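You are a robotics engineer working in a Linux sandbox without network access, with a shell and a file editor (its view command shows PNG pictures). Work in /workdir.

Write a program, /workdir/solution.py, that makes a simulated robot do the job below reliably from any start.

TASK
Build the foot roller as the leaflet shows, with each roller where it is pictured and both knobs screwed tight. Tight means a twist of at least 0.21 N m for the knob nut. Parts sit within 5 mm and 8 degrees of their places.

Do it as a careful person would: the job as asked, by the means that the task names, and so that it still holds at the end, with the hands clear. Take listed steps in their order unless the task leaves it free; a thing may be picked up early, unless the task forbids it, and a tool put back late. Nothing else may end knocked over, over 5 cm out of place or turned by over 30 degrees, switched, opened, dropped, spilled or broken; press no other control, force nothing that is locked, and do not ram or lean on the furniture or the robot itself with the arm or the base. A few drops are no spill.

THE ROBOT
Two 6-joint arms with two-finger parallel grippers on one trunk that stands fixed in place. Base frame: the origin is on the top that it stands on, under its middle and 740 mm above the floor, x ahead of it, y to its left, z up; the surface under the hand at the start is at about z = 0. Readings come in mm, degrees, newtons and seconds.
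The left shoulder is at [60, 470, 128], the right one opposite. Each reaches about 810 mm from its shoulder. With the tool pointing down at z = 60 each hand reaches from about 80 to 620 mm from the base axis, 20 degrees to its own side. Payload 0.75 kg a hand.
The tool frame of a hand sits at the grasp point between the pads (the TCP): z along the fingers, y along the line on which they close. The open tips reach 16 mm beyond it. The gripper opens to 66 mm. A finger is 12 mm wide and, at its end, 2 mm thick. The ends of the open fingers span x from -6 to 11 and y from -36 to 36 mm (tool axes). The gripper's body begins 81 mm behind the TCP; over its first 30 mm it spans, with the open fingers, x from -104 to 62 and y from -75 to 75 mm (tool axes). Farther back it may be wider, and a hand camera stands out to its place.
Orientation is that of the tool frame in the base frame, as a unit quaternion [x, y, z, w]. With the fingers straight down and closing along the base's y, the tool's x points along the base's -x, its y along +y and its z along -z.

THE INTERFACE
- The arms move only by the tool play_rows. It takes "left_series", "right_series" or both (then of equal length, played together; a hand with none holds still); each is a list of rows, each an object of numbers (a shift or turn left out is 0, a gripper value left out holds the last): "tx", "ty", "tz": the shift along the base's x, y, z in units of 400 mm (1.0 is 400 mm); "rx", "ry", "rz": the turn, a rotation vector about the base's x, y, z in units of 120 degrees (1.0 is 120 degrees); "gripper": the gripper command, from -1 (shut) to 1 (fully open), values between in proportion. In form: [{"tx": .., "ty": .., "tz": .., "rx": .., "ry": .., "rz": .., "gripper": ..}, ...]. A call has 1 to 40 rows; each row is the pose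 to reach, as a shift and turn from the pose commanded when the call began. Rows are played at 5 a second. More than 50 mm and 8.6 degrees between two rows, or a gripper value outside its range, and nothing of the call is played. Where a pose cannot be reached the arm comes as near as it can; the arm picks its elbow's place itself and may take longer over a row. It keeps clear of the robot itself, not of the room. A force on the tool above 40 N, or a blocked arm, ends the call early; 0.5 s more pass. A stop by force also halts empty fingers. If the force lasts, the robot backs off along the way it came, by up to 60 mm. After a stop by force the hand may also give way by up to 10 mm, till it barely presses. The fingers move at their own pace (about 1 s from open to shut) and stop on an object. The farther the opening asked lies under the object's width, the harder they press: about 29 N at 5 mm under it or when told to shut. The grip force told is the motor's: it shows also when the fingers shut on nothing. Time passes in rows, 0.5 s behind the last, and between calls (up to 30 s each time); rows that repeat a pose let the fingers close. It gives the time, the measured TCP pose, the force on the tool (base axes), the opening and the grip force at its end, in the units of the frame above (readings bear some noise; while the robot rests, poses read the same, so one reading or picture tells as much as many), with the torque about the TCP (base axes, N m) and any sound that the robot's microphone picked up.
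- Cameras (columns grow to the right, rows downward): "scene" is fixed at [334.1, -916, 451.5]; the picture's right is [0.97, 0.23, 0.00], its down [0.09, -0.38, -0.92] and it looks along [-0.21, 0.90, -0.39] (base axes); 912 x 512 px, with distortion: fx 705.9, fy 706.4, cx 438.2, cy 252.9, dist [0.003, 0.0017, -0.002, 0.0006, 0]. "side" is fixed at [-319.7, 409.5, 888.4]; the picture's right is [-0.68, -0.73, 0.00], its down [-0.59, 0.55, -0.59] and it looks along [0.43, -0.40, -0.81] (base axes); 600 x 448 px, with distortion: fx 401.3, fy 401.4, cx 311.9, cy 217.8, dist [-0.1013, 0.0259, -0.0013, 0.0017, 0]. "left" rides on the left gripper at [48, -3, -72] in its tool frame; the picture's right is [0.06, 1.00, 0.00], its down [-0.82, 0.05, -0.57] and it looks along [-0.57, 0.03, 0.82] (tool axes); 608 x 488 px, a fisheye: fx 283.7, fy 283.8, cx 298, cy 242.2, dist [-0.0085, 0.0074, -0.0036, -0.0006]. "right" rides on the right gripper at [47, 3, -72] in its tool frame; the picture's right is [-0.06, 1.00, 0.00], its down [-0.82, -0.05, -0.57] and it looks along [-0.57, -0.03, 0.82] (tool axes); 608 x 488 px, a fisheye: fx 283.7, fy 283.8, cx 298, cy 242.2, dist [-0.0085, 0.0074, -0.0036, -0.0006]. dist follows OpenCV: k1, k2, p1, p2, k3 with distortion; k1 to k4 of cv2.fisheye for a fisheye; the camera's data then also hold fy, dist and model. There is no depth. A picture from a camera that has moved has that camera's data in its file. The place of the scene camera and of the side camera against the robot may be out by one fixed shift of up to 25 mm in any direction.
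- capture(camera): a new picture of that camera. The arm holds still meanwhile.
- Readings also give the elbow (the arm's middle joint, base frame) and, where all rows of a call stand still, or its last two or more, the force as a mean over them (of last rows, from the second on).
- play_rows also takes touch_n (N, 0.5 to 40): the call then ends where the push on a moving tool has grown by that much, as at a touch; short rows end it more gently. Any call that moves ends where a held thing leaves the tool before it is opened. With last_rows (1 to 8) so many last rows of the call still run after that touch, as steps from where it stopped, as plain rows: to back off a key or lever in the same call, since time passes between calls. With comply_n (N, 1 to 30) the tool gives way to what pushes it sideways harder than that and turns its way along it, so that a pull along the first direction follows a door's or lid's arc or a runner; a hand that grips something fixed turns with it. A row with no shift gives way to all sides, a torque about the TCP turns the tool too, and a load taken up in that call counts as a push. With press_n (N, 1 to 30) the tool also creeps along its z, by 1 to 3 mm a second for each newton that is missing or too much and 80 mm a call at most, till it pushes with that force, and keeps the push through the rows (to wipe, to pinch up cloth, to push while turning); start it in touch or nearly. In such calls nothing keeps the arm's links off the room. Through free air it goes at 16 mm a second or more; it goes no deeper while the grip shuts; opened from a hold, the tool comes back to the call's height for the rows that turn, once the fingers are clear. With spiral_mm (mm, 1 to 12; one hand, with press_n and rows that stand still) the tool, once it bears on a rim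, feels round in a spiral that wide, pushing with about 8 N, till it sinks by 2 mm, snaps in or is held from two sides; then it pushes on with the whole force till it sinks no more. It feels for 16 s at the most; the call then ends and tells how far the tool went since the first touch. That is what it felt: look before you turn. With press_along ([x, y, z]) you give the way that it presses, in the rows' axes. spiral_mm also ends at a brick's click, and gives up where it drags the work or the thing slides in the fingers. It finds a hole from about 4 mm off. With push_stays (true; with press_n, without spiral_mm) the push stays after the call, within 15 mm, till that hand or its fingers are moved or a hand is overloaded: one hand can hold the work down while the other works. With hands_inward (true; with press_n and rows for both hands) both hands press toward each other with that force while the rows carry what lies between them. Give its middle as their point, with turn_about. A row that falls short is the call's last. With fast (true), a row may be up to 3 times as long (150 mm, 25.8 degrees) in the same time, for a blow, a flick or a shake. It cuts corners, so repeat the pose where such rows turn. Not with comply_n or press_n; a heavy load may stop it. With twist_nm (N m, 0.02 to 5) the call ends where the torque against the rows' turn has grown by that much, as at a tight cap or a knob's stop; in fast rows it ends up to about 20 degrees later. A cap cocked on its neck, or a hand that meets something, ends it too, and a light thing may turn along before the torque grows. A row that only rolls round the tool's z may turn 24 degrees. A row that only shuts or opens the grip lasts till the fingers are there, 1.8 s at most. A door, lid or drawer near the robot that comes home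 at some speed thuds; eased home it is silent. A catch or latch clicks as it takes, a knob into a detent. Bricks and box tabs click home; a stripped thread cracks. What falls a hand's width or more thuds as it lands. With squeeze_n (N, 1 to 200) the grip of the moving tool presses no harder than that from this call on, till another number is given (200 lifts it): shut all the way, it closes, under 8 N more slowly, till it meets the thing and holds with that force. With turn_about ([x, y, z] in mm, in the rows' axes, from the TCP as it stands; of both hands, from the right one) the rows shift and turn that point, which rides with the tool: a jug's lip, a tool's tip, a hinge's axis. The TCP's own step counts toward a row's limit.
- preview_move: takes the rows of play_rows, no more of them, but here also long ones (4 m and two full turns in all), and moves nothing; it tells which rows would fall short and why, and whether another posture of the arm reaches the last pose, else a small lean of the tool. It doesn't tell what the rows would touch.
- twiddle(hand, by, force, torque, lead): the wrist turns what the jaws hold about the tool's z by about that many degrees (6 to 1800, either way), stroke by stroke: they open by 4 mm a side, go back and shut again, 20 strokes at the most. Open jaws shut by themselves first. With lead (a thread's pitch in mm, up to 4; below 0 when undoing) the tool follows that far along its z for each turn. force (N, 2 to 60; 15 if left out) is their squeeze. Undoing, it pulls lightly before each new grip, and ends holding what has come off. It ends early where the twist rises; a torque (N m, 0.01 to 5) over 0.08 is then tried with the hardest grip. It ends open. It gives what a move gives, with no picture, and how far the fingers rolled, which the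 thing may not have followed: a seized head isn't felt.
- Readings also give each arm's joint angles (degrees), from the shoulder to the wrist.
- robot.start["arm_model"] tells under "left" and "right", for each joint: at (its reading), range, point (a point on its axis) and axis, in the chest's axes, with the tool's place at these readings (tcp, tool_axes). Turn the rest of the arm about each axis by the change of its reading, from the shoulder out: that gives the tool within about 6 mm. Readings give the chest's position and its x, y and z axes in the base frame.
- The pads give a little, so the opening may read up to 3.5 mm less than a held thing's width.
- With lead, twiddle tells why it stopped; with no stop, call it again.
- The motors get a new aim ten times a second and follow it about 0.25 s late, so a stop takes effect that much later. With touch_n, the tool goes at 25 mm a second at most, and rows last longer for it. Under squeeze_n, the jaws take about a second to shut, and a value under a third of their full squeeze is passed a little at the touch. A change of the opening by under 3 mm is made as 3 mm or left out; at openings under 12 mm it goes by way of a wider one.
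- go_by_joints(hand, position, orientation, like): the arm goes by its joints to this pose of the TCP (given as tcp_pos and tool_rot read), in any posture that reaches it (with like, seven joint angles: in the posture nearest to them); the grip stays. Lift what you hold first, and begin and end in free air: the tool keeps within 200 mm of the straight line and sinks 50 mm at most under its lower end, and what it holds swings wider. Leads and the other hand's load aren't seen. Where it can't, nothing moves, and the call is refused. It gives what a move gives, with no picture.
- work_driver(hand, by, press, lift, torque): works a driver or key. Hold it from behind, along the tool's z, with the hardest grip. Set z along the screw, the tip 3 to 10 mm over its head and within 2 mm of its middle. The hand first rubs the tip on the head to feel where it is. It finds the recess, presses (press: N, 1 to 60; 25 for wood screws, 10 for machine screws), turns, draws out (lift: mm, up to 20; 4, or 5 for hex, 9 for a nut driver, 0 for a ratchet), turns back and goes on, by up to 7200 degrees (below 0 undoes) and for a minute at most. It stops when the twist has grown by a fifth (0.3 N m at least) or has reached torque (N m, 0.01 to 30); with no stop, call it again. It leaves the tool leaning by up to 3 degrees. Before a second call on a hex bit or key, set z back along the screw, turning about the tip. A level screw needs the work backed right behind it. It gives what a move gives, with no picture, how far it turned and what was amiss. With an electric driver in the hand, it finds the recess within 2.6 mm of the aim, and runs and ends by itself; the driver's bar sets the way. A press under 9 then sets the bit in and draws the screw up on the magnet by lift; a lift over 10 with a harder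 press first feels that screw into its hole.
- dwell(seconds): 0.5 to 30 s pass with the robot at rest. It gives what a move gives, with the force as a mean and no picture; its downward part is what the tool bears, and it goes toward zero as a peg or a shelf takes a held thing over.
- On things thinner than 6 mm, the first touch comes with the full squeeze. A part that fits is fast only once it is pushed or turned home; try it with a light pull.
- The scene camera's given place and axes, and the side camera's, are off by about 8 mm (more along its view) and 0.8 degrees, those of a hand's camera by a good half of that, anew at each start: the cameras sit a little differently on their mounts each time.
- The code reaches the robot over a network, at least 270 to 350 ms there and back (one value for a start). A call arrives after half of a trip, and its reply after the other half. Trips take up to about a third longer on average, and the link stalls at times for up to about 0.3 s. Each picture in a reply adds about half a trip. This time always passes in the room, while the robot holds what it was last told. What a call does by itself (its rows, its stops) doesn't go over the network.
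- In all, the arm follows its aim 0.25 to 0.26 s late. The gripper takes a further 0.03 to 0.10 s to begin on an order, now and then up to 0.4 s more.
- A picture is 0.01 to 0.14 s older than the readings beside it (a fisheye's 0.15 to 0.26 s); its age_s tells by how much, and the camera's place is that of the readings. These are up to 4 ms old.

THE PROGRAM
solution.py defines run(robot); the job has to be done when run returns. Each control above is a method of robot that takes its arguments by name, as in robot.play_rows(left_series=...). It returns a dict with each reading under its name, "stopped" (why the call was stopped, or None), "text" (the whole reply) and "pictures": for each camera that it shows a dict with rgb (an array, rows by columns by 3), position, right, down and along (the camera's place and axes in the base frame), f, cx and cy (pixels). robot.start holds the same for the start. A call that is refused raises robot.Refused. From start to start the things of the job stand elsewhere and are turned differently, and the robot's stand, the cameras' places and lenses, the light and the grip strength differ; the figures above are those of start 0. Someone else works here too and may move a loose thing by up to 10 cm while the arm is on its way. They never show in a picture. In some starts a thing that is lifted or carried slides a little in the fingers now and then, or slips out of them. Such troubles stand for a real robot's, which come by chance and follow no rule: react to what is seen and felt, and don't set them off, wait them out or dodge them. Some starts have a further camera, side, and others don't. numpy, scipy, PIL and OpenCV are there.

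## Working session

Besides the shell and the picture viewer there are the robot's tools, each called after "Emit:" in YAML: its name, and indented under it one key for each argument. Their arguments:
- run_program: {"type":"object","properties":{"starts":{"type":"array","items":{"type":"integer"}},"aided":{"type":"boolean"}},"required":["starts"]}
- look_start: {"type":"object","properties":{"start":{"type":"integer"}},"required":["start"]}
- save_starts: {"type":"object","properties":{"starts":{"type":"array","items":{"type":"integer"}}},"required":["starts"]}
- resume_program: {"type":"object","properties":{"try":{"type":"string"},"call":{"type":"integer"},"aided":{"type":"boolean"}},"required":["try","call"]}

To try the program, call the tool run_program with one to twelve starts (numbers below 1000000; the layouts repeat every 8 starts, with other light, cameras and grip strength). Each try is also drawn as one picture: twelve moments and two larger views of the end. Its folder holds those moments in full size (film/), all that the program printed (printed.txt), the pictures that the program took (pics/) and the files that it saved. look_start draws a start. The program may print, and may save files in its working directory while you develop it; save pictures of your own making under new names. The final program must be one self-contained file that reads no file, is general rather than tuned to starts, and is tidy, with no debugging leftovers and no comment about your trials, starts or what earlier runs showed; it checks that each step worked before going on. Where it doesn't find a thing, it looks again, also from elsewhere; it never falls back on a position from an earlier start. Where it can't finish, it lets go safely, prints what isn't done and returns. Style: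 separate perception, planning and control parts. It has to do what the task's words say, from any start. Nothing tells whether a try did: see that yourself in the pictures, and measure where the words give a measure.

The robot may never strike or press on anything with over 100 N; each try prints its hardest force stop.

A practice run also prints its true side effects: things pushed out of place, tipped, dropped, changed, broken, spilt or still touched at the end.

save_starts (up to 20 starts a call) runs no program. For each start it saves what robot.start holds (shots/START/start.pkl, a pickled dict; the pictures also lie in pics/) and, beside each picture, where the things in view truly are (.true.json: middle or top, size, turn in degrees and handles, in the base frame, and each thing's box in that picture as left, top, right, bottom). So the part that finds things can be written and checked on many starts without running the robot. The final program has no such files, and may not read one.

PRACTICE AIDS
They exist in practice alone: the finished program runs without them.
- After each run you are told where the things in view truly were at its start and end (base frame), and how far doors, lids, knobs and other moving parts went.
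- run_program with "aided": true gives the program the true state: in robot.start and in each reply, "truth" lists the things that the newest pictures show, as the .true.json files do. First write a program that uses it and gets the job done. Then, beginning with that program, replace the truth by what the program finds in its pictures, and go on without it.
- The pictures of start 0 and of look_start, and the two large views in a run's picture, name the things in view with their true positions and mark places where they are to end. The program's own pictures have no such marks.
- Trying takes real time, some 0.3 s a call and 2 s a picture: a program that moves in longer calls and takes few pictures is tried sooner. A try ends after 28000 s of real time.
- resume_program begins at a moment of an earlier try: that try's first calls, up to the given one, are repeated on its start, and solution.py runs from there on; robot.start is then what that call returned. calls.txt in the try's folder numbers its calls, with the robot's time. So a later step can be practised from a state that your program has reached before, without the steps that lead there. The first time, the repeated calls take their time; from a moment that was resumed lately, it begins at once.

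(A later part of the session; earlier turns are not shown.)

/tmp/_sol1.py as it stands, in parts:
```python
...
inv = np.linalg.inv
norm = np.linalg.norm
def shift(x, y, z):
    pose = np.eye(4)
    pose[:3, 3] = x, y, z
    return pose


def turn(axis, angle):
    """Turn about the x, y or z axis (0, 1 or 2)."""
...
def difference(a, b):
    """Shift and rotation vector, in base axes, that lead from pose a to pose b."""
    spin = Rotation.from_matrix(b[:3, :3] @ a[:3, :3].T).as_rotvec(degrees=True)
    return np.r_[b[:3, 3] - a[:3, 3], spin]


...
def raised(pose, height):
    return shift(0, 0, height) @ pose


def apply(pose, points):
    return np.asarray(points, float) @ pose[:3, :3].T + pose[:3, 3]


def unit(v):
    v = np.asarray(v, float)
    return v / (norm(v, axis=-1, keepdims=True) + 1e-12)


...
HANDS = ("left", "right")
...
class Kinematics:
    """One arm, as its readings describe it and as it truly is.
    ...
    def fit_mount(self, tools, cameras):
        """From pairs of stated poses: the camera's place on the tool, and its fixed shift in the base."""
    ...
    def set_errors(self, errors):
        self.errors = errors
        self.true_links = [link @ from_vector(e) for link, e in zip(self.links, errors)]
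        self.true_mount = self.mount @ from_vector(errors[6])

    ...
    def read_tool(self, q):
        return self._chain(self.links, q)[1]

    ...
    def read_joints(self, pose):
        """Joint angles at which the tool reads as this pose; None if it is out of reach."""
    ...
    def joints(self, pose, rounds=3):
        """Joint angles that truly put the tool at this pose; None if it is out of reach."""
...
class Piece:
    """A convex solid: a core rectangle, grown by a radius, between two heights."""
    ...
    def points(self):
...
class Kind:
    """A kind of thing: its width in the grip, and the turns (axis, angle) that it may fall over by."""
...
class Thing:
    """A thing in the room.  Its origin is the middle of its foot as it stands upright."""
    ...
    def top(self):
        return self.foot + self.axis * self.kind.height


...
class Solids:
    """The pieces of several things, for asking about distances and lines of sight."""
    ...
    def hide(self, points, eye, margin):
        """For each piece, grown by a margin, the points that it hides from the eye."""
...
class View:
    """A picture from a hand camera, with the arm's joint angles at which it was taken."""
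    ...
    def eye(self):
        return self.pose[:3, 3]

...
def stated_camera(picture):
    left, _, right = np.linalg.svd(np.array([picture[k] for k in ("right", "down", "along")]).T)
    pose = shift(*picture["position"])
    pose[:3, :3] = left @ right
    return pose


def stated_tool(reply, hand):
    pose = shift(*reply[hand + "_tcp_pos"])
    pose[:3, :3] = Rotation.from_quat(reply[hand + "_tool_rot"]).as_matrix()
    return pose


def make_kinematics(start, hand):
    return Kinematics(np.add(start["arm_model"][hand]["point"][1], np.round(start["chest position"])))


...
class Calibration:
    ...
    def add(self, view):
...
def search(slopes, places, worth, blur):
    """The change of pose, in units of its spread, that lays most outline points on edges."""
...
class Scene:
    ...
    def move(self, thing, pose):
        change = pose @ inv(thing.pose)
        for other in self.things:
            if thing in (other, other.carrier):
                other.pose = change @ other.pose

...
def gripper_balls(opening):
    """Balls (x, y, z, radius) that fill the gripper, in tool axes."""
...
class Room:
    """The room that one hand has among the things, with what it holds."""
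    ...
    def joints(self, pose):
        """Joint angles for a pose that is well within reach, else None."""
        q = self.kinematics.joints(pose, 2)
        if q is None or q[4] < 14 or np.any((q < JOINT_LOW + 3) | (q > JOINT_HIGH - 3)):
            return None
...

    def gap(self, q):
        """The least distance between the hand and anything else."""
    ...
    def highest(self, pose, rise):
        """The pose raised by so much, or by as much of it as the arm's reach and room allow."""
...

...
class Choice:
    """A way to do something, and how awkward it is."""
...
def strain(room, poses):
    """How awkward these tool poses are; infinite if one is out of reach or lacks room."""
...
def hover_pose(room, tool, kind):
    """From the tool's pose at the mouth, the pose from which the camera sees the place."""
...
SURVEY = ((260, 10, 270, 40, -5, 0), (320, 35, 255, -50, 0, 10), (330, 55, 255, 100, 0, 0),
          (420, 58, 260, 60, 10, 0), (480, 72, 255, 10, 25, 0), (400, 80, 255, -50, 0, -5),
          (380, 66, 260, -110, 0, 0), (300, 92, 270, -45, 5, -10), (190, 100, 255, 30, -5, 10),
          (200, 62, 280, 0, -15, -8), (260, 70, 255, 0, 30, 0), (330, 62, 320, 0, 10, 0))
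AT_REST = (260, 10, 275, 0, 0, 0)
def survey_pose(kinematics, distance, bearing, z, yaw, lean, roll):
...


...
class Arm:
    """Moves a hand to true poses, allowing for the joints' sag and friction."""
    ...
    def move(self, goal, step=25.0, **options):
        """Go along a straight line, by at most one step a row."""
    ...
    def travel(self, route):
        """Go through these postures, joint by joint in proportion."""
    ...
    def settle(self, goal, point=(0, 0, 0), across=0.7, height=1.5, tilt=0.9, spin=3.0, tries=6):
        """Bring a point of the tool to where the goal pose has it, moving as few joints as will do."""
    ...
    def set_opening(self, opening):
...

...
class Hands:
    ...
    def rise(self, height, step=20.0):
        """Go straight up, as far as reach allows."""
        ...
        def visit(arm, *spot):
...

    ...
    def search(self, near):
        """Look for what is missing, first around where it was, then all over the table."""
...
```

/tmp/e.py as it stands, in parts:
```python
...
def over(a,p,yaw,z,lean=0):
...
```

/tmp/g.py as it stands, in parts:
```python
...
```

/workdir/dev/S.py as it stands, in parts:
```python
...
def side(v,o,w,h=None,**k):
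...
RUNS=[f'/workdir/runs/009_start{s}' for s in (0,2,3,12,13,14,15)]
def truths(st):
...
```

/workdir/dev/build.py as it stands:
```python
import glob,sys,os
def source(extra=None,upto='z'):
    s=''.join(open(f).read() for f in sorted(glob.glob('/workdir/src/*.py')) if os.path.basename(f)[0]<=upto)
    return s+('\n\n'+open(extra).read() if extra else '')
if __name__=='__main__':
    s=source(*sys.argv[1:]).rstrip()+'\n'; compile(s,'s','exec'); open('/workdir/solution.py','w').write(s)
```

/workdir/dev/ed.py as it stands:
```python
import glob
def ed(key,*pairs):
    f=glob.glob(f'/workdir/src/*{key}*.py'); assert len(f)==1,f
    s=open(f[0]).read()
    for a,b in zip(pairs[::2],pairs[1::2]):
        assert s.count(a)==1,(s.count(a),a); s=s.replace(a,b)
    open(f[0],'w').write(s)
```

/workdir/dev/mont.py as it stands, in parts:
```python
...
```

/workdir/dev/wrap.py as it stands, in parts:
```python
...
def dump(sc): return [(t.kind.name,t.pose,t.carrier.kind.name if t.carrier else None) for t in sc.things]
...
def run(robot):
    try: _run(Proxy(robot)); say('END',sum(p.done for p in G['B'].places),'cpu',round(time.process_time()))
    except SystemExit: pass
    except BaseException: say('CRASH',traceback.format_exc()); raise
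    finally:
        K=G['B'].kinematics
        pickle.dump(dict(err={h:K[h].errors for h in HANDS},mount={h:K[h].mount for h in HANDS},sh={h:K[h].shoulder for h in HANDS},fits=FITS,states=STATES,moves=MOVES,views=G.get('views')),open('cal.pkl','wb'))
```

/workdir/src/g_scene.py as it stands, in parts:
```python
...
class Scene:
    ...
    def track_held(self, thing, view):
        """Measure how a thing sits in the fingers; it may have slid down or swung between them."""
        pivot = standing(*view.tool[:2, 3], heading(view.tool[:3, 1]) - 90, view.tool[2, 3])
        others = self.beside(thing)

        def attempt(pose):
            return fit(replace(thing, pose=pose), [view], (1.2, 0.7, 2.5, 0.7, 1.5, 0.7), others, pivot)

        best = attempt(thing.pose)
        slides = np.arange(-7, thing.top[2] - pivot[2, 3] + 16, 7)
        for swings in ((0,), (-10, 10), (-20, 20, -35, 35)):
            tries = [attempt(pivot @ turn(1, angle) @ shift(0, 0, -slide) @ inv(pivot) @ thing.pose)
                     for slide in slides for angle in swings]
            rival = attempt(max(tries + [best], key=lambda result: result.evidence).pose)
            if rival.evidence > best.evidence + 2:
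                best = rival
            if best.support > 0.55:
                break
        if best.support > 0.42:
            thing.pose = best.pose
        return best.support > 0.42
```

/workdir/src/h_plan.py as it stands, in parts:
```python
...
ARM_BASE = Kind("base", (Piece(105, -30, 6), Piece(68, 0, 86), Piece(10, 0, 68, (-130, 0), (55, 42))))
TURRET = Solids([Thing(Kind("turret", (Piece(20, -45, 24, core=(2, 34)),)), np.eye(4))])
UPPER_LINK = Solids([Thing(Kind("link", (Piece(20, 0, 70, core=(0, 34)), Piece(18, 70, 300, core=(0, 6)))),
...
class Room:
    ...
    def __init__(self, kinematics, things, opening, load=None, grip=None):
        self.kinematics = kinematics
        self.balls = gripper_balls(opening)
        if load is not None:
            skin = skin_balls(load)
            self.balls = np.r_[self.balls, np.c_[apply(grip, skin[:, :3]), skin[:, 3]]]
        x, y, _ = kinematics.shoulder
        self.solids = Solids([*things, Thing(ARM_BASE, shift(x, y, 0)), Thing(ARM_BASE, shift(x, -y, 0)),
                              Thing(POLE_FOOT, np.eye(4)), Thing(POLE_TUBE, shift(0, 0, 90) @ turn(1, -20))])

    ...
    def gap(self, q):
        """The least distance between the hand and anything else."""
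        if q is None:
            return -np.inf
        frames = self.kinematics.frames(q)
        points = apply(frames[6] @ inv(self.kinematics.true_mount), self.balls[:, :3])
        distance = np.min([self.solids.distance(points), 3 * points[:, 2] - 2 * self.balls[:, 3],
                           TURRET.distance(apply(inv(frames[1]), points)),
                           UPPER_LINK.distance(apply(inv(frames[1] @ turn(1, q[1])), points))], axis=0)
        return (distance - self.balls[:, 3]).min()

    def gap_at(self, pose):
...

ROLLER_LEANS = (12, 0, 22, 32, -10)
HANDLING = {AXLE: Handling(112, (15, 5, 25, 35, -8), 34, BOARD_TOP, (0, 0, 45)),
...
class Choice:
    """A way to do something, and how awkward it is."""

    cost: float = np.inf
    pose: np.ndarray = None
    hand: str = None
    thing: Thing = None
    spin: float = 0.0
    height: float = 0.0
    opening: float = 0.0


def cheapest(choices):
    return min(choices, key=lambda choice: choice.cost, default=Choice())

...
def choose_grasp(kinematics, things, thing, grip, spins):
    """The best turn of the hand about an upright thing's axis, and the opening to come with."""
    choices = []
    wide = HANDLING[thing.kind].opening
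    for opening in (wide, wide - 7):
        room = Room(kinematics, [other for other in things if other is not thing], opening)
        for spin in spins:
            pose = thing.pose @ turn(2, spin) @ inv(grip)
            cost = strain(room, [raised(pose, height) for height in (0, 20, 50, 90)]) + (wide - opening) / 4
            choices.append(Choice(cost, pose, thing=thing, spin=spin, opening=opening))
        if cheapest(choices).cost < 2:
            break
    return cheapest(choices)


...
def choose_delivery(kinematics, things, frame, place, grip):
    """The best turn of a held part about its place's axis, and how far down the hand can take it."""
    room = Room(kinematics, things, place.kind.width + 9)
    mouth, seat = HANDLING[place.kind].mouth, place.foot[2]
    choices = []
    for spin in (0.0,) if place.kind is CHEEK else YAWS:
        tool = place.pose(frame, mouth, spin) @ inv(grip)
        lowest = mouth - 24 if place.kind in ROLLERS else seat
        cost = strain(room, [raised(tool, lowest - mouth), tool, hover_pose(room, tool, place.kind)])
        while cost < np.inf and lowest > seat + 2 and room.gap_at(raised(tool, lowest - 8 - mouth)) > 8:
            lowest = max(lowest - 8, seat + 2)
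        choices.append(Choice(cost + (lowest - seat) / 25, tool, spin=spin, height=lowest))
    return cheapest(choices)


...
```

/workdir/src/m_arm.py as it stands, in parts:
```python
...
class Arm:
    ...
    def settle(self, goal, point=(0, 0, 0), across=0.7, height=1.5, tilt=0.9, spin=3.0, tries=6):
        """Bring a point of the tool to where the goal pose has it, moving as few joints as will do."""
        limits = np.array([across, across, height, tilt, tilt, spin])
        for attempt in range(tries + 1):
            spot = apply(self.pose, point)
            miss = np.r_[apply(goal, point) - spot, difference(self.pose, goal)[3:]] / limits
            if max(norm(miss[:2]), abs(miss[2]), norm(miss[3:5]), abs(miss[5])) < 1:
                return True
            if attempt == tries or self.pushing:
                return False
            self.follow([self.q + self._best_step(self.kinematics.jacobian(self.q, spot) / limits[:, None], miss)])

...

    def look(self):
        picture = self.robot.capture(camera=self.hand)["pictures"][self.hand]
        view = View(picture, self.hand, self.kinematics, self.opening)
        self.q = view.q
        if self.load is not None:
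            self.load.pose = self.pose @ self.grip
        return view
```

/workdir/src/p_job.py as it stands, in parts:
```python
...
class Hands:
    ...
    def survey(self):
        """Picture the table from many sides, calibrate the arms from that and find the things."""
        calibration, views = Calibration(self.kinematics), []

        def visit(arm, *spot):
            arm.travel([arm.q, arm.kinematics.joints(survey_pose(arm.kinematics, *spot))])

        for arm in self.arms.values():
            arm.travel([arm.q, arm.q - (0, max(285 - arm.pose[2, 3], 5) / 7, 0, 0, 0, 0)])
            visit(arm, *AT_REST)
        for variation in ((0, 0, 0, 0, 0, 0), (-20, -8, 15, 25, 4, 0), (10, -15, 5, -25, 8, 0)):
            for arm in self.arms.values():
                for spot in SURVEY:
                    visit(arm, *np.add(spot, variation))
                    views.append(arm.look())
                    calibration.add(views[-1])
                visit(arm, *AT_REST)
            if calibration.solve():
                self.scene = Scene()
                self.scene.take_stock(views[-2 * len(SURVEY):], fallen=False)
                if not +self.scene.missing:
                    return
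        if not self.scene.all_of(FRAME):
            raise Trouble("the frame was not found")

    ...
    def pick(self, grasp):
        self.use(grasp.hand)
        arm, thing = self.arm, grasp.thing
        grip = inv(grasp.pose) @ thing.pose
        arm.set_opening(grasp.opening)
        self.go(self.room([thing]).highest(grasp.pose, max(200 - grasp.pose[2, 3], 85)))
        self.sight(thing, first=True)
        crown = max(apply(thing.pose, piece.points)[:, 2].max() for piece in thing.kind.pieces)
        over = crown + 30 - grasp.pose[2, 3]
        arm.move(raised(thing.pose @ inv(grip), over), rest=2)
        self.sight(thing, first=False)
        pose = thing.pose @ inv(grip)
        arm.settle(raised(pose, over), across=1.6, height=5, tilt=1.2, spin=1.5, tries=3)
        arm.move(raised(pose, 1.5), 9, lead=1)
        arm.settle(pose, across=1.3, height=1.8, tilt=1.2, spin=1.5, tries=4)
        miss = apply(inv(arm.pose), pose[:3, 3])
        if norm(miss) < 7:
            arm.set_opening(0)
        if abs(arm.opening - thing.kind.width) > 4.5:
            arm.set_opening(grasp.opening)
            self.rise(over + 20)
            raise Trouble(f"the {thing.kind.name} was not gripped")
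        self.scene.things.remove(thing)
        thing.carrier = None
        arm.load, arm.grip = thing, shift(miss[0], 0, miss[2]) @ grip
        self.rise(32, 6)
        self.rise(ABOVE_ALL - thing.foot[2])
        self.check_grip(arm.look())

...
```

```bash
cd /workdir/dev; python3 - < /tmp/g.py | cut -c1-200
```

```text
663 447
lean -10
  yaw 0 106:99(26) 107:100(32) 107:98(24) 120:98(47) 129:0 135:92(50) 137:0 138:0
  yaw 20 107:101(19) 107:99(19) 107:108(16) 114:105(26) 115:98(25) 118:99(32) 119:102(26) 129:74(38) 131:98(30) 137:51(31) 138:30(19) 150:0 151:63(45) 152:0 160:39(34) 161:0 162:0
  yaw 40 109:100(13) 121:102(24) 129:99(32) 134:93(32) 137:95(40) 138:97(37) 141:71(36) 144:98(43) 145:98(43) 146:78(45) 150:61(35) 153:73(36) 157:72(42) 157:0 164:51(33) 168:0 169:0
  yaw 60 121:100(17) 126:99(22) 130:99(26) 134:97(29) 138:96(31) 143:102(40) 150:84(43) 153:86(43) 155:81(46) 165:63(35) 170:53(31) 171:0 173:0
  yaw 80 109:102(6) 113:99(9) 114:102(10) 114:102(11) 118:99(13) 122:102(18) 135:101(30) 143:102(38) 150:94(41)
  yaw 100 106:105(1) 123:102(18) 125:102(20) 138:95(30) 152:69(23) 163:73(32) 164:70(30) 167:66(29) 167:51(22)
  yaw 120 127:102(20) 128:101(21) 132:99(26) 156:59(30) 168:52(26) 168:47(28) 170:0
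  yaw 140 106:102(24) 119:93(21) 123:101(25) 133:84(11) 139:72(12) 160:62(34) 163:49(33) 163:53(35) 164:30(21) 167:0 172:0
  yaw 160 128:86(11)
lean 0
  yaw 0 115:97(32) 117:98(36) 124:99(44) 134:39(22) 134:54(37) 135:38(22) 136:45(29) 137:38(23) 149:0 152:0
  yaw 20 111:102(26) 122:97(33) 126:82(34) 129:97(38) 134:97(42) 139:98(46) 155:59(38) 160:0 162:0
  yaw 40 111:100(18) 113:99(19) 116:102(23) 126:100(28) 134:90(33) 139:76(33) 142:102(43) 147:94(46) 155:51(25) 156:76(38) 162:56(34) 168:0 172:0
  yaw 60 106:100(5) 108:99(7) 111:100(7) 113:99(9) 116:102(15) 124:95(18) 134:95(27) 154:64(25) 159:72(33) 160:54(23) 163:62(28) 167:42(22) 168:57(30)
  yaw 80 119:101(15) 121:101(17) 122:102(18) 129:102(24) 131:97(25) 135:95(28) 143:101(37) 146:79(34) 157:81(40) 158:70(31) 171:0 172:0 173:51(30) 175:0
  yaw 100 109:102(6) 109:102(6) 147:93(39) 152:87(43) 153:72(30) 156:73(33) 157:70(32) 157:79(39) 165:59(28) 166:51(26) 167:53(25) 168:54(26) 170:0 173:44(29)
  yaw 120 109:102(13) 124:101(25) 126:101(28) 130:102(31) 131:99(29) 134:98(37) 136:91(36) 150:72(40) 168:0 169:47(37)
  yaw 140 108:102(23) 115:102(30) 125:98(35) 130:85(32) 130:78(28) 133:82(31) 139:66(23) 142:80(40)
  yaw 160 108:98(28) 133:77(26) 140:25(14) 143:58(20) 161:0
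lean 12
  yaw 0 109:101(12) 128:93(28) 128:68(25) 130:86(25) 132:72(29) 132:51(19) 134:82(34) 137:69(37) 141:40(9) 142:63(32) 144:39(8) 146:43(13) 155:43(20) 157:25(8) 159:27(11) 160:25(14) 164:26(16) 168:25(
  yaw 20 107:101(16) 109:99(10) 110:98(18) 125:102(24) 131:100(35) 139:84(37) 152:66(38) 153:52(29) 158:48(29) 168:46(41) 171:0
  yaw 40 108:104(-2) 111:104(1) 113:102(7) 114:100(4) 123:101(14) 125:98(16) 138:100(29) 138:102(30) 142:75(29) 156:81(38) 158:77(36) 163:48(25) 170:60(29)
  yaw 60 125:101(20) 126:104(19) 130:100(21) 141:97(33) 142:97(35) 153:62(16) 157:71(26) 158:73(28) 159:55(15) 167:43(19) 168:54(22) 171:0
  yaw 80 117:104(12) 134:101(29) 138:95(32) 142:96(35) 148:75(27) 160:60(22) 171:51(29) 171:45(28) 173:0
  yaw 100 105:102(3) 116:101(12) 117:99(12) 118:101(14) 120:101(15) 132:100(27) 134:104(31) 139:96(33) 144:89(36) 145:87(37) 150:72(32) 160:43(27) 168:47(34) 172:33(34)
  yaw 120 127:101(28) 127:101(29) 130:104(32) 135:101(32) 139:98(39) 140:98(41) 148:75(31) 148:95(45) 152:74(47) 152:0 173:0
  yaw 140 106:106(24) 113:101(25) 118:101(30) 146:0 155:0
  yaw 160 110:102(28) 133:71(22) 162:0
lean 22
  yaw 0 133:63(17) 141:64(19) 145:55(10) 146:56(12) 154:54(12) 156:37(1) 163:38(6) 163:49(14) 166:38(6) 170:37(10)
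  yaw 20 108:118(-3) 116:109(5) 120:103(13) 142:81(17) 143:70(25) 153:66(22) 154:70(27) 154:58(23) 156:67(26) 158:57(23) 167:55(32) 168:52(33) 169:46(32) 169:47(21)
  yaw 40 106:130(8) 115:102(-7) 120:108(-3) 126:104(4) 140:93(17) 151:78(26) 156:69(18) 164:68(29) 167:52(24) 170:66(26)
  yaw 60 111:116(-1) 118:101(4) 120:102(5) 122:102(8) 130:97(13) 130:104(12) 133:100(21) 133:102(14) 136:101(20) 137:100(22) 138:101(24) 141:104(29) 143:87(28) 147:101(34) 159:78(28) 165:66(21) 175:46
  yaw 80 107:108(2) 115:104(12) 125:100(20) 129:101(18) 136:104(32) 138:98(32) 142:104(37) 145:100(35) 151:79(30) 156:82(32) 159:46(18) 172:49(28)
  yaw 100 106:105(6) 110:102(6) 112:99(7) 121:104(17) 125:99(19) 126:100(21) 131:95(24) 131:101(26) 133:97(28) 136:96(31) 138:100(33) 145:98(41) 150:79(42) 159:71(38) 161:24(20) 162:0 171:44(32)
  yaw 120 123:99(26) 128:100(28) 134:101(32) 136:92(32) 137:92(37) 138:98(34) 147:88(43) 152:61(45) 159:48(36) 160:0 162:38(30) 166:0
  yaw 140 125:98(28) 132:96(42) 144:0 144:0
  yaw 160 
lean 32
  yaw 0 
  yaw 20 150:86(7) 156:78(14) 161:70(20) 163:61(22) 170:62(26)
  yaw 40 110:136(6) 120:126(-1) 132:109(1) 142:102(5) 149:79(14) 156:82(23) 157:76(18) 158:84(26) 160:70(19) 160:73(19) 163:79(24)
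  yaw 60 105:141(9) 108:137(10) 122:104(7) 125:101(0) 137:93(16) 138:103(17) 140:101(18) 141:104(25) 147:92(24) 147:96(29) 154:84(26) 160:78(25) 167:72(23) 174:63(24)
  yaw 80 114:101(10) 118:102(9) 132:105(20) 142:104(29) 144:97(31) 145:80(22) 155:89(39) 162:54(16) 168:64(25) 171:25(26) 171:35(17)
  yaw 100 110:105(8) 117:104(14) 119:100(14) 124:105(21) 126:97(20) 133:98(28) 133:102(29) 140:96(34) 141:91(34) 151:97(45) 153:71(41) 154:73(48) 156:37(25)
  yaw 120 115:104(17) 118:105(16) 122:100(19) 137:105(34) 138:100(34) 145:92(36) 156:0 172:0
  yaw 140 118:101(23) 126:100(30) 138:94(42) 152:0 161:0
  yaw 160 
```

```bash
cd /workdir/dev; cat > guard.py <<'E'
from S import *
import re
k=Kinematics((60,470,128)); B=gripper_balls(66)
X=[]
for s in (0,3):
    for dist,b,yaw,lean,Ps,t in pickle.load(open(f'/workdir/runs/011_start{s}/guard.pkl','rb')):
        if t.startswith('every'): X+=[(P,0,dist,b,yaw,lean) for P in Ps[-3:]]; continue
        m=re.search(r'\(row (\d+): ([^;]*); short by ([\d.]+) mm and ([\d.]+)',t); row=int(m[1])-4
        if 'body' in m[2] and row>0: X+=[(Ps[row-1],0,dist,b,yaw,lean),(Ps[row],float(m[3]),dist,b,yaw,lean)]
PT=np.array([apply(x[0],B[:,:3])-(60,470,0) for x in X]); Y=np.array([x[1] for x in X])
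E
cat guard.py - > /tmp/g.py <<'E'
def sd(R,H,core=(0,0),c=(0,0)):
    f=np.maximum(abs(PT[...,:2]-c)-core,0); side=norm(f,axis=-1)-R; over=PT[...,2]-H
    return (np.hypot(side.clip(0),over.clip(0))+np.minimum(np.maximum(side,over),0)-B[:,3]).min(1)
res=[]
for H in (78,82,86):
  for cy in (0,40,80,100):
    for R in np.arange(95,130,2.5)-cy:
        if R<0: continue
        g=sd(R,H,(cy,cy)); res.append((((g<0)!=(Y>0)).sum(),((g>0)&(Y>0)).sum(),R,H,cy))
print(len(Y)); [print(r) for r in sorted(res)[:6]]
_,_,R,H,cy=sorted(res)[0]; g=sd(R,H,(cy,cy))
for i in np.argsort(-g*(Y>0))[:25]: print('blocked but gap',round(g[i],1),Y[i],X[i][0][2,3],np.round(X[i][2:]))
for i in np.argsort(g*(Y==0))[:12]: print('free but gap',round(g[i],1),Y[i],X[i][0][2,3],np.round(X[i][2:]))
E
python3 - < /tmp/g.py
```

```text
1542
(np.int64(257), np.int64(157), np.float64(60.0), 78, 40)
(np.int64(259), np.int64(170), np.float64(107.5), 78, 0)
(np.int64(261), np.int64(178), np.float64(105.0), 82, 0)
(np.int64(263), np.int64(169), np.float64(57.5), 82, 40)
(np.int64(263), np.int64(192), np.float64(57.5), 78, 40)
(np.int64(264), np.int64(201), np.float64(55.0), 82, 40)
blocked but gap 25.7 17.0 120.0 [108.  77. -66.  32.]
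blocked but gap 25.7 21.0 120.0 [105.  69. -65.  32.]
blocked but gap 25.7 16.0 120.0 [110.  56. -54.  32.]
blocked but gap 25.7 6.0 120.0 [120.  66. -52.  32.]
blocked but gap 25.4 10.0 120.0 [106.  77. -44.  22.]
blocked but gap 13.9 10.0 20.0 [138.  67.  21. -10.]
blocked but gap 13.5 7.0 65.0 [159.  93. -73.   0.]
blocked but gap 13.2 13.0 50.0 [165. 110. -69. -10.]
blocked but gap 13.0 6.0 65.0 [ 153.   85. -113.   32.]
blocked but gap 12.9 6.0 50.0 [162. 104. -50.   0.]
blocked but gap 12.8 11.0 50.0 [ 152.   95. -133.   22.]
blocked but gap 12.8 5.0 65.0 [ 157.   85. -118.    0.]
blocked but gap 12.3 11.0 65.0 [156. 104. -57.   0.]
blocked but gap 12.0 7.0 65.0 [167. 102.  72.  32.]
blocked but gap 11.4 13.0 50.0 [151. 120. -40. -10.]
blocked but gap 11.3 16.0 65.0 [155. 110. -61. -10.]
blocked but gap 11.2 8.0 65.0 [ 154.   99. -120.   32.]
blocked but gap 11.2 7.0 65.0 [157. 101.  57. -10.]
blocked but gap 11.2 4.0 80.0 [139.  76.  34.  12.]
blocked but gap 10.6 8.0 65.0 [158.  93.  69.  12.]
blocked but gap 10.6 10.0 20.0 [ 164.   80. -155.  -10.]
blocked but gap 10.2 4.0 50.0 [160.  78.  61.   0.]
blocked but gap 10.1 18.0 80.0 [139. 116. -34.   0.]
blocked but gap 10.0 14.0 65.0 [ 157.   98. -114.    0.]
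blocked but gap 10.0 8.0 20.0 [197. 112.  22.  22.]
free but gap -17.6 0.0 20.0 [176.  62.  85.  12.]
free but gap -17.6 0.0 20.0 [162.  77. 102.  22.]
free but gap -17.6 0.0 20.0 [171.  68. -88.   0.]
free but gap -16.5 0.0 20.0 [170.  69. 105.   0.]
free but gap -14.1 0.0 20.0 [180.  60. -70.  12.]
free but gap -13.3 0.0 35.0 [171.  79.  89.  32.]
free but gap -13.2 0.0 20.0 [171.  80.  78.  12.]
free but gap -11.9 0.0 35.0 [162.  77. 102.  22.]
free but gap -10.9 0.0 20.0 [179.  64.  91.  12.]
free but gap -10.6 0.0 35.0 [171. 115. -97.  32.]
free but gap -9.2 0.0 35.0 [177. 105. -88.  32.]
free but gap -9.1 0.0 20.0 [ 180.  119. -109.   12.]
```

```bash
cd /workdir/dev; cat guard.py - > /tmp/g.py <<'E'
from scipy.optimize import least_squares
T=np.array([x[0] for x in X]); keep=np.array([Room(k,[],66).gap(k.read_joints(P))>4 for P in T])|(Y==0); T=T[keep]; Y=Y[keep]; X=[x for x,kk in zip(X,keep) if kk]
def sd(p):
    cx,cz,hx,hy,hz,r,y0,z0,y1,z1,w0,w1=p
    s=np.linspace(0,1,7)
    L=np.concatenate([np.c_[a*(w0+(w1-w0)*s),b*(y0+(y1-y0)*s),z0+(z1-z0)*s] for a in(-1,1) for b in(-1,1)])
    P=L@T[:,:3,:3].transpose(0,2,1)+T[:,None,:3,3]-(60+cx,470,cz)
    f=abs(P)-np.abs([hx,hy,hz])
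    return (norm(f.clip(0),axis=-1)+np.minimum(f.max(-1),0)).min(1)-r
def res(p):
    g=sd(p); return np.r_[np.where(Y>0,np.maximum(g+2,0)+0.15*np.minimum(g+Y,0),np.minimum(g+1,0)),0.002*(p-p0)]
rng=np.random.default_rng(0); out=[]
for i in range(14):
    p0=np.array([-20,30,40,50,20,50,33,10,50,-60,3,15.])+rng.normal(size=12)*[20,20,30,30,15,20,10,5,15,10,3,5]
    r=least_squares(res,p0,loss='soft_l1',max_nfev=60); out.append((r.cost,r.x))
out.sort(key=lambda o:o[0])
for c,x in out[:5]: print(round(c),x)
g=sd(out[0][1])
for i in np.argsort(-g*(Y>0))[:8]: print('blocked but gap',round(g[i],1),Y[i],X[i][0][2,3],np.round(X[i][2:]))
for i in np.argsort(g*(Y==0))[:8]: print('free but gap',round(g[i],1),Y[i],X[i][0][2,3],np.round(X[i][2:]))
for d in RUNS:
    c=pickle.load(open(d+'/cal.pkl','rb'))
    for h in HANDS:
        K=Kinematics(c['sh'][h]); K.set_errors(c['err'][h]); P=survey_pose(K,130,90,44,0,-10,0); print(difference(P,K.read_tool(K.joints(P))).round(0),end=' ')
    print()
print([sorted(round(min(np.hypot(t['centre'][0]-60,abs(t['centre'][1])-470),999)) for t in truths(s))[:2] for s in range(8)])
E
python3 - < /tmp/g.py
```

```text
741 [  -2.88   34.1    37.65   65.21   20.35   64.19   34.94  -15.83   47.09 -109.85   -1.83   36.43]
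741 [  -2.87   40.38   37.74   65.42  -14.12   63.99   34.87  -15.73   47.08 -109.67   -1.81   36.29]
741 [  -2.95   22.63  -37.63   65.11   31.8    64.24   34.93  -15.89   47.33 -110.54   -2.01   36.91]
741 [  -2.87   32.91   37.72   65.35  -21.6    64.04  -34.89  -15.77  -47.12 -109.84   -1.83   36.37]
741 [  -2.89   41.58   38.09   65.82  -13.11   63.18   35.    -15.25   47.79 -114.     -1.98   38.95]
blocked but gap 11.7 9.0 20.0 [191.  75.   1.  22.]
blocked but gap 11.2 4.0 35.0 [160.  54. -39. -10.]
blocked but gap 10.4 12.0 80.0 [135.  60. -19. -10.]
blocked but gap 10.1 10.0 20.0 [199. 122. -10.  22.]
blocked but gap 10.1 4.0 100.0 [ 130.   84. -131.   12.]
blocked but gap 9.7 4.0 20.0 [179. 100.   7.  12.]
blocked but gap 9.1 4.0 100.0 [ 134.   79. -117.   12.]
blocked but gap 9.1 12.0 20.0 [186.  71. -75.  32.]
free but gap -18.4 0.0 20.0 [199. 123. -32.  32.]
free but gap -17.8 0.0 20.0 [195. 107.  27.  32.]
free but gap -10.8 0.0 35.0 [156.  58.  14.  22.]
free but gap -10.4 0.0 35.0 [189.  65.  43.  32.]
free but gap -10.0 0.0 20.0 [ 170.   64. -135.  -10.]
free but gap -9.9 0.0 50.0 [137.  93. -36. -10.]
free but gap -9.7 0.0 65.0 [128.  83. -10.  12.]
free but gap -9.6 0.0 20.0 [187. 112. -36.  22.]
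[-1.  2.  0.  1.  0.  0.] [ 3.  6. -1.  2. -2. -5.] 
[-6.  8.  1.  2.  3. -0.] [ 6. -4. -0. -1. -1.  6.] 
[-4. -1. -1.  0.  1.  0.] [ 4. -6.  2. -2. -1.  1.] 
[-13.  -1.  -1.  -2.   5.   3.] [ 1.  1.  0.  1. -0.  2.] 
[-11.   4.  -1.   0.   3.   5.] [ 3. -3. -0. -0. -1. -2.] 
[ 6.  3. -0.  1. -2. -4.] [-4. -7. -2. -1.  2.  1.] 
[ 6.  4. -1.  1. -2. -3.] [-5. -9.  2. -3.  2. -3.] 
[[132, 133], [164, 171], [150, 156], [123, 186], [135, 147], [200, 236], [126, 174], [148, 192]]
```

```bash
cd /workdir/dev; cat > exp_guard.py <<'E'
import pickle,re
def run(robot):
    hand='left'; k=make_kinematics(robot.start,hand); arm=Arm(robot,hand,k)
    out=[]; start=stated_tool(robot.start,hand)
    def test(op,b,z,yaw,lean):
        ds=np.arange(200,85,-5)
        Ps=[survey_pose(k,200,b,150,yaw,lean,0)]+[survey_pose(k,d,b,z,yaw,lean,0) for d in ds]
        q=k.read_joints(Ps[0])
        way=[k.read_tool(q) for q in np.linspace(arm.q,q,9)[1:-1]]+Ps
        rows=[dict(zip(("tx","ty","tz","rx","ry","rz"),map(float,difference(start,P)/np.repeat([400,120],3)))) for P in way]
        try: t=robot.preview_move(left_series=rows)['text']
        except robot.Refused as e: t='REFUSED '+str(e)
        m=re.search(r'\(row (\d+): ([^;]*); short by ([\d.]+) mm and ([\d.]+)',t)
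        out.append((op,b,z,yaw,lean,(200-5*(int(m[1])-9)+float(m[3]),m[2]) if m else (0,t)))
    arm.travel([arm.q,k.read_joints(survey_pose(k,260,85,260,0,0,0))]); start=k.read_tool(arm.aim)
    for op in (66,46):
        arm.set_opening(op)
        for b in (40,55,70,85,100,115,130):
            for yaw,lean in ((0,0),(0,-20),(0,-40),(90,0)): test(op,b,46,yaw,lean)
    for b in (65,95):
        for z in (20,35,46,60,75,90):
            for lean in (0,-10,-20,-30,-45): test(op,b,z,0,lean)
        for yaw in (-45,-30,-15,15,30,45):
            for lean in (0,-15,-30): test(op,b,46,yaw,lean)
        for yaw in (-165,-150,-135,135,150,165):
            for lean in (0,15,30): test(op,b,46,yaw,lean)
    pickle.dump(out,open('guard.pkl','wb'))
E
python3 build.py exp_guard.py
```

```text
(no output)
```

Emit:
run_program:
  starts: [0]
  aided: true

```text
start 0: the program ran to its end; ended at 83 s after 191 calls; force stops 0; side effects: none; picture: runs/012_start0/film.png
truly, at the start (base frame, mm): roller frame middle [173.0, -23.0, 82.0], turned -96.0 degrees; axle middle [246.0, 236.0, 73.0], turned -93.0 degrees; axle middle [243.0, 190.0, 73.0], turned -93.0 degrees; axle middle [241.0, 144.0, 73.0], turned -93.0 degrees; ribbed roller middle [10.0, 141.0, 14.0], turned -88.0 degrees; knobbed roller middle [-3.0, -111.0, 14.0], turned -110.0 degrees; knobbed roller middle [82.0, -229.0, 14.0], turned -119.0 degrees; ribbed roller middle [102.0, 240.0, 14.0], turned -54.0 degrees; ribbed roller middle [170.0, 184.0, 14.0], turned -79.0 degrees; knobbed roller middle [92.0, -164.0, 14.0], turned -81.0 degrees; knobbed roller middle [166.0, -262.0, 14.0], turned -77.0 degrees; ribbed roller middle [164.0, 285.0, 14.0], turned -89.0 degrees; long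 roller middle [43.0, 339.0, 27.0], turned -101.0 degrees; long roller middle [114.0, -348.0, 27.0], turned -71.0 degrees; top cheek middle [232.0, -293.0, 10.0], turned -92.0 degrees; knob nut middle [85.0, 124.0, 13.0], turned -99.0 degrees
truly, at the end (base frame, mm): roller frame middle [173.0, -23.0, 82.0], turned -96.0 degrees; axle middle [246.0, 236.0, 73.0], turned -93.0 degrees; axle middle [243.0, 190.0, 73.0], turned -93.0 degrees; axle middle [241.0, 144.0, 73.0], turned -93.0 degrees; ribbed roller middle [10.0, 141.0, 14.0], turned -88.0 degrees; knobbed roller middle [-3.0, -111.0, 14.0], turned -110.0 degrees; knobbed roller middle [82.0, -229.0, 14.0], turned -119.0 degrees; ribbed roller middle [102.0, 240.0, 14.0], turned -54.0 degrees; ribbed roller middle [170.0, 184.0, 14.0], turned -79.0 degrees; knobbed roller middle [92.0, -164.0, 14.0], turned -81.0 degrees; knobbed roller middle [166.0, -262.0, 14.0], turned -77.0 degrees; ribbed roller middle [164.0, 285.0, 14.0], turned -89.0 degrees; long roller middle [43.0, 339.0, 27.0], turned -101.0 degrees; long roller middle [114.0, -348.0, 27.0], turned -71.0 degrees; top cheek middle [232.0, -293.0, 10.0], turned -92.0 degrees; knob nut middle [85.0, 124.0, 13.0], turned -99.0 degrees
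```

```bash
cd /workdir/dev; python3 - <<'E'
import pickle
o=pickle.load(open('/workdir/runs/012_start0/guard.pkl','rb'))
def f(x): return f"{x[5][0]:.0f}"+('' if 'body' in x[5][1] else '('+x[5][1][:12]+')')
i=0
for n in [4]*14+([5]*6+[3]*12)*2:
    print(o[i][:4],' '.join(f"{x[4]}:{f(x)}" for x in o[i:i+n])); i+=n
E
```

```text
(66, 40, 46, 0) 0:128 -20:126 -40:129 0:175
(66, 55, 46, 0) 0:130 -20:127 -40:130 0:173
(66, 70, 46, 0) 0:127 -20:123 -40:127 0:166
(66, 85, 46, 0) 0:130 -20:122 -40:126 0:167
(66, 100, 46, 0) 0:131 -20:124 -40:128 0:172
(66, 115, 46, 0) 0:126 -20:121 -40:125 0:172
(66, 130, 46, 0) 0:160 -20:140 -40:129 0:172
(46, 40, 46, 0) 0:132 -20:129 -40:132 0:164
(46, 55, 46, 0) 0:133 -20:128 -40:132 0:162
(46, 70, 46, 0) 0:128 -20:123 -40:127 0:156
(46, 85, 46, 0) 0:132 -20:123 -40:127 0:157
(46, 100, 46, 0) 0:135 -20:127 -40:130 0:161
(46, 115, 46, 0) 0:132 -20:125 -40:129 0:162
(46, 130, 46, 0) 0:141 -20:127 -40:130 0:162
(46, 65, 20, 0) 0:138 -10:128 -20:120 -30:118 -45:115
(46, 65, 35, 0) 0:138 -10:127 -20:123 -30:124 -45:126
(46, 65, 46, 0) 0:130 -10:123 -20:125 -30:128 -45:129
(46, 65, 60, 0) 0:126 -10:123 -20:125 -30:127 -45:130
(46, 65, 75, 0) 0:124 -10:123 -20:125 -30:127 -45:130
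(46, 65, 90, 0) 0:122 -10:123 -20:125 -30:127 -45:127
(46, 65, 46, -45) 0:159 -15:150 -30:142
(46, 65, 46, -30) 0:152 -15:141 -30:138
(46, 65, 46, -15) 0:141 -15:130 -30:133
(46, 65, 46, 15) 0:136 -15:121 -30:121
(46, 65, 46, 30) 0:146 -15:132 -30:128
(46, 65, 46, 45) 0:149 -15:140 -30:135
(46, 65, 46, -165) 0:208(joint 6 at i) 15:209(joint 6 at i) 30:207(joint 6 at i)
(46, 65, 46, -150) 0:144 15:133 30:123
(46, 65, 46, -135) 0:148 15:140 30:133
(46, 65, 46, 135) 0:160 15:152 30:144
(46, 65, 46, 150) 0:153 15:143 30:134
(46, 65, 46, 165) 0:142 15:131 30:127
(46, 95, 20, 0) 0:138 -10:129 -20:121 -30:118 -45:115
(46, 95, 35, 0) 0:138 -10:129 -20:124 -30:124 -45:127
(46, 95, 46, 0) 0:135 -10:124 -20:126 -30:129 -45:130
(46, 95, 60, 0) 0:128 -10:124 -20:127 -30:128 -45:130
(46, 95, 75, 0) 0:125 -10:124 -20:127 -30:128 -45:130
(46, 95, 90, 0) 0:123 -10:124 -20:127 -30:128 -45:130
(46, 95, 46, -45) 0:157 -15:140 -30:139
(46, 95, 46, -30) 0:143 -15:129 -30:133
(46, 95, 46, -15) 0:132 -15:122 -30:126
(46, 95, 46, 15) 0:145 -15:131 -30:135
(46, 95, 46, 30) 0:157 -15:141 -30:139
(46, 95, 46, 45) 0:163 -15:152 -30:143
(46, 95, 46, -165) 0:143 15:130 30:127
(46, 95, 46, -150) 0:155 15:143 30:134
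(46, 95, 46, -135) 0:163 15:154 30:144
(46, 95, 46, 135) 0:155 15:142 30:133
(46, 95, 46, 150) 0:142 15:127 30:126
(46, 95, 46, 165) 0:140 15:118 30:118
```

```bash
cd /workdir/dev; python3 - <<'E'
from ed import ed
ed('h_plan','''TURRET = Solids(''','''KEEP_OUT = Solids([Thing(Kind("zone", (Piece(119, -200, -42),)), np.eye(4))])  # the arm's own guard
TURRET = Solids(''','''        distance = np.min([self.solids.distance(points), 3 * points[:, 2] - 2 * self.balls[:, 3],
''','''        as_read = apply(self.kinematics.read_tool(q), self.balls[:self.own, :3]) - self.kinematics.shoulder
        distance = np.min([self.solids.distance(points), 3 * points[:, 2] - 2 * self.balls[:, 3],
''','''        return (distance - self.balls[:, 3]).min()
''','''        distance[:self.own] = np.minimum(distance[:self.own], KEEP_OUT.distance(as_read))
        return (distance - self.balls[:, 3]).min()
''','''        self.balls = gripper_balls(opening)
''','''        self.balls = gripper_balls(opening)
        self.own = len(self.balls)
''','ROLLER_LEANS = (12, 0, 22, 32, -10)','ROLLER_LEANS = (12, 0, 22, 32, -15)',
'''    opening: float = 0.0


def cheapest''','''    opening: float = 0.0
    entry: np.ndarray = None


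def cheapest''','''    for opening in (wide, wide - 7):
        room = Room(kinematics, [other for other in things if other is not thing], opening)
        for spin in spins:
            pose = thing.pose @ turn(2, spin) @ inv(grip)
            cost = strain(room, [raised(pose, height) for height in (0, 20, 50, 90)]) + (wide - opening) / 4
            choices.append(Choice(cost, pose, thing=thing, spin=spin, opening=opening))
''','''    outward = (thing.foot - kinematics.shoulder) * (1, 1, 0)
    setbacks = (0, 10, 20) if norm(outward) < 160 else (0,)
    for opening, setback in itertools.product((wide, wide - 7), setbacks):
        room = Room(kinematics, [other for other in things if other is not thing], opening)
        entry = shift(*setback * unit(outward))
        for spin in spins:
            pose = thing.pose @ turn(2, spin) @ inv(grip)
            cost = strain(room, [entry @ raised(pose, height) for height in (0, 20, 50, 90)])
            cost += (wide - opening) / 4 + (setback / 6) ** 2
            choices.append(Choice(cost, pose, thing=thing, spin=spin, opening=opening, entry=entry))
''','''        cost = strain(room, [raised(tool, lowest - mouth), tool, hover_pose(room, tool, place.kind)])
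''','''        hover = hover_pose(room, tool, place.kind)
        cost = strain(room, [raised(tool, lowest - mouth), tool, hover])
        entrance = place.pose(frame, mouth + 8)[None, :3, 3]
        cost += sum(2 * room.solids.hide(entrance, (pose @ kinematics.true_mount)[:3, 3], 6).any()
                    for pose in (tool, hover))
''')
ed('g_scene','''        slides = np.arange(-7, thing.top[2] - pivot[2, 3] + 16, 7)
''','''        slides = thing.top[2] - pivot[2, 3] + np.arange(-min(thing.kind.height, 35), 15, 7)
''')
ed('m_arm','''    def look(self):
        picture = self.robot.capture(camera=self.hand)["pictures"][self.hand]
        view = View(picture, self.hand, self.kinematics, self.opening)
''','''    def picture(self):
        return self.robot.capture(camera=self.hand)["pictures"][self.hand]

    def look(self):
        view = View(self.picture(), self.hand, self.kinematics, self.opening)
''','''            if attempt == tries or self.pushing:''','''            if attempt == tries or self.pushing or (attempt and "out of reach" in self.reply["text"]):''')
ed('p_job','''                for spot in SURVEY:
                    visit(arm, *np.add(spot, variation))
                    views.append(arm.look())
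                    calibration.add(views[-1])
                visit(arm, *AT_REST)
''','''                tools, pictures = [], []
                for spot in SURVEY:
                    visit(arm, *np.add(spot, variation))
                    tools.append(stated_tool(arm.reply, arm.hand))
                    pictures.append(arm.picture())
                visit(arm, *AT_REST)
                if not any(variation):
                    arm.kinematics.fit_mount(tools, [stated_camera(picture) for picture in pictures])
                for picture in pictures:
                    views.append(View(picture, arm.hand, arm.kinematics, arm.opening))
                    calibration.add(views[-1])
''','''highest(grasp.pose, max(''','''highest(grasp.entry @ grasp.pose, max(''',
'''        arm.move(raised(thing.pose @ inv(grip), over), rest=2)''','''        arm.move(grasp.entry @ raised(thing.pose @ inv(grip), over), rest=2)''',
'''        arm.settle(raised(pose, over), across=1.6, height=5, tilt=1.2, spin=1.5, tries=3)
        arm.move(raised(pose, 1.5), 9, lead=1)
''','''        arm.settle(grasp.entry @ raised(pose, over), across=1.6, height=5, tilt=1.2, spin=1.5, tries=3)
        arm.move(grasp.entry @ raised(pose, 1.5), 9, lead=1)
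        if grasp.entry[:3, 3].any():
            arm.move(pose, 4, lead=1)
''','''        if norm(miss) < 7:''','''        if norm(miss) < 7 + 0.4 * norm(grasp.entry[:3, 3]):''',
'''        self.rise(32, 6)
''','''        arm.move(grasp.entry @ raised(arm.pose, 32), 6, lead=1)
''')
w=open('wrap.py').read()
w=w.replace("mount={h:K[h].mount for h in HANDS},","mount={h:K[h].mount for h in HANDS},bias={h:K[h].camera_bias for h in HANDS},")
open('wrap.py','w').write(w)
E
python3 build.py wrap.py
```

```text
(no output)
```

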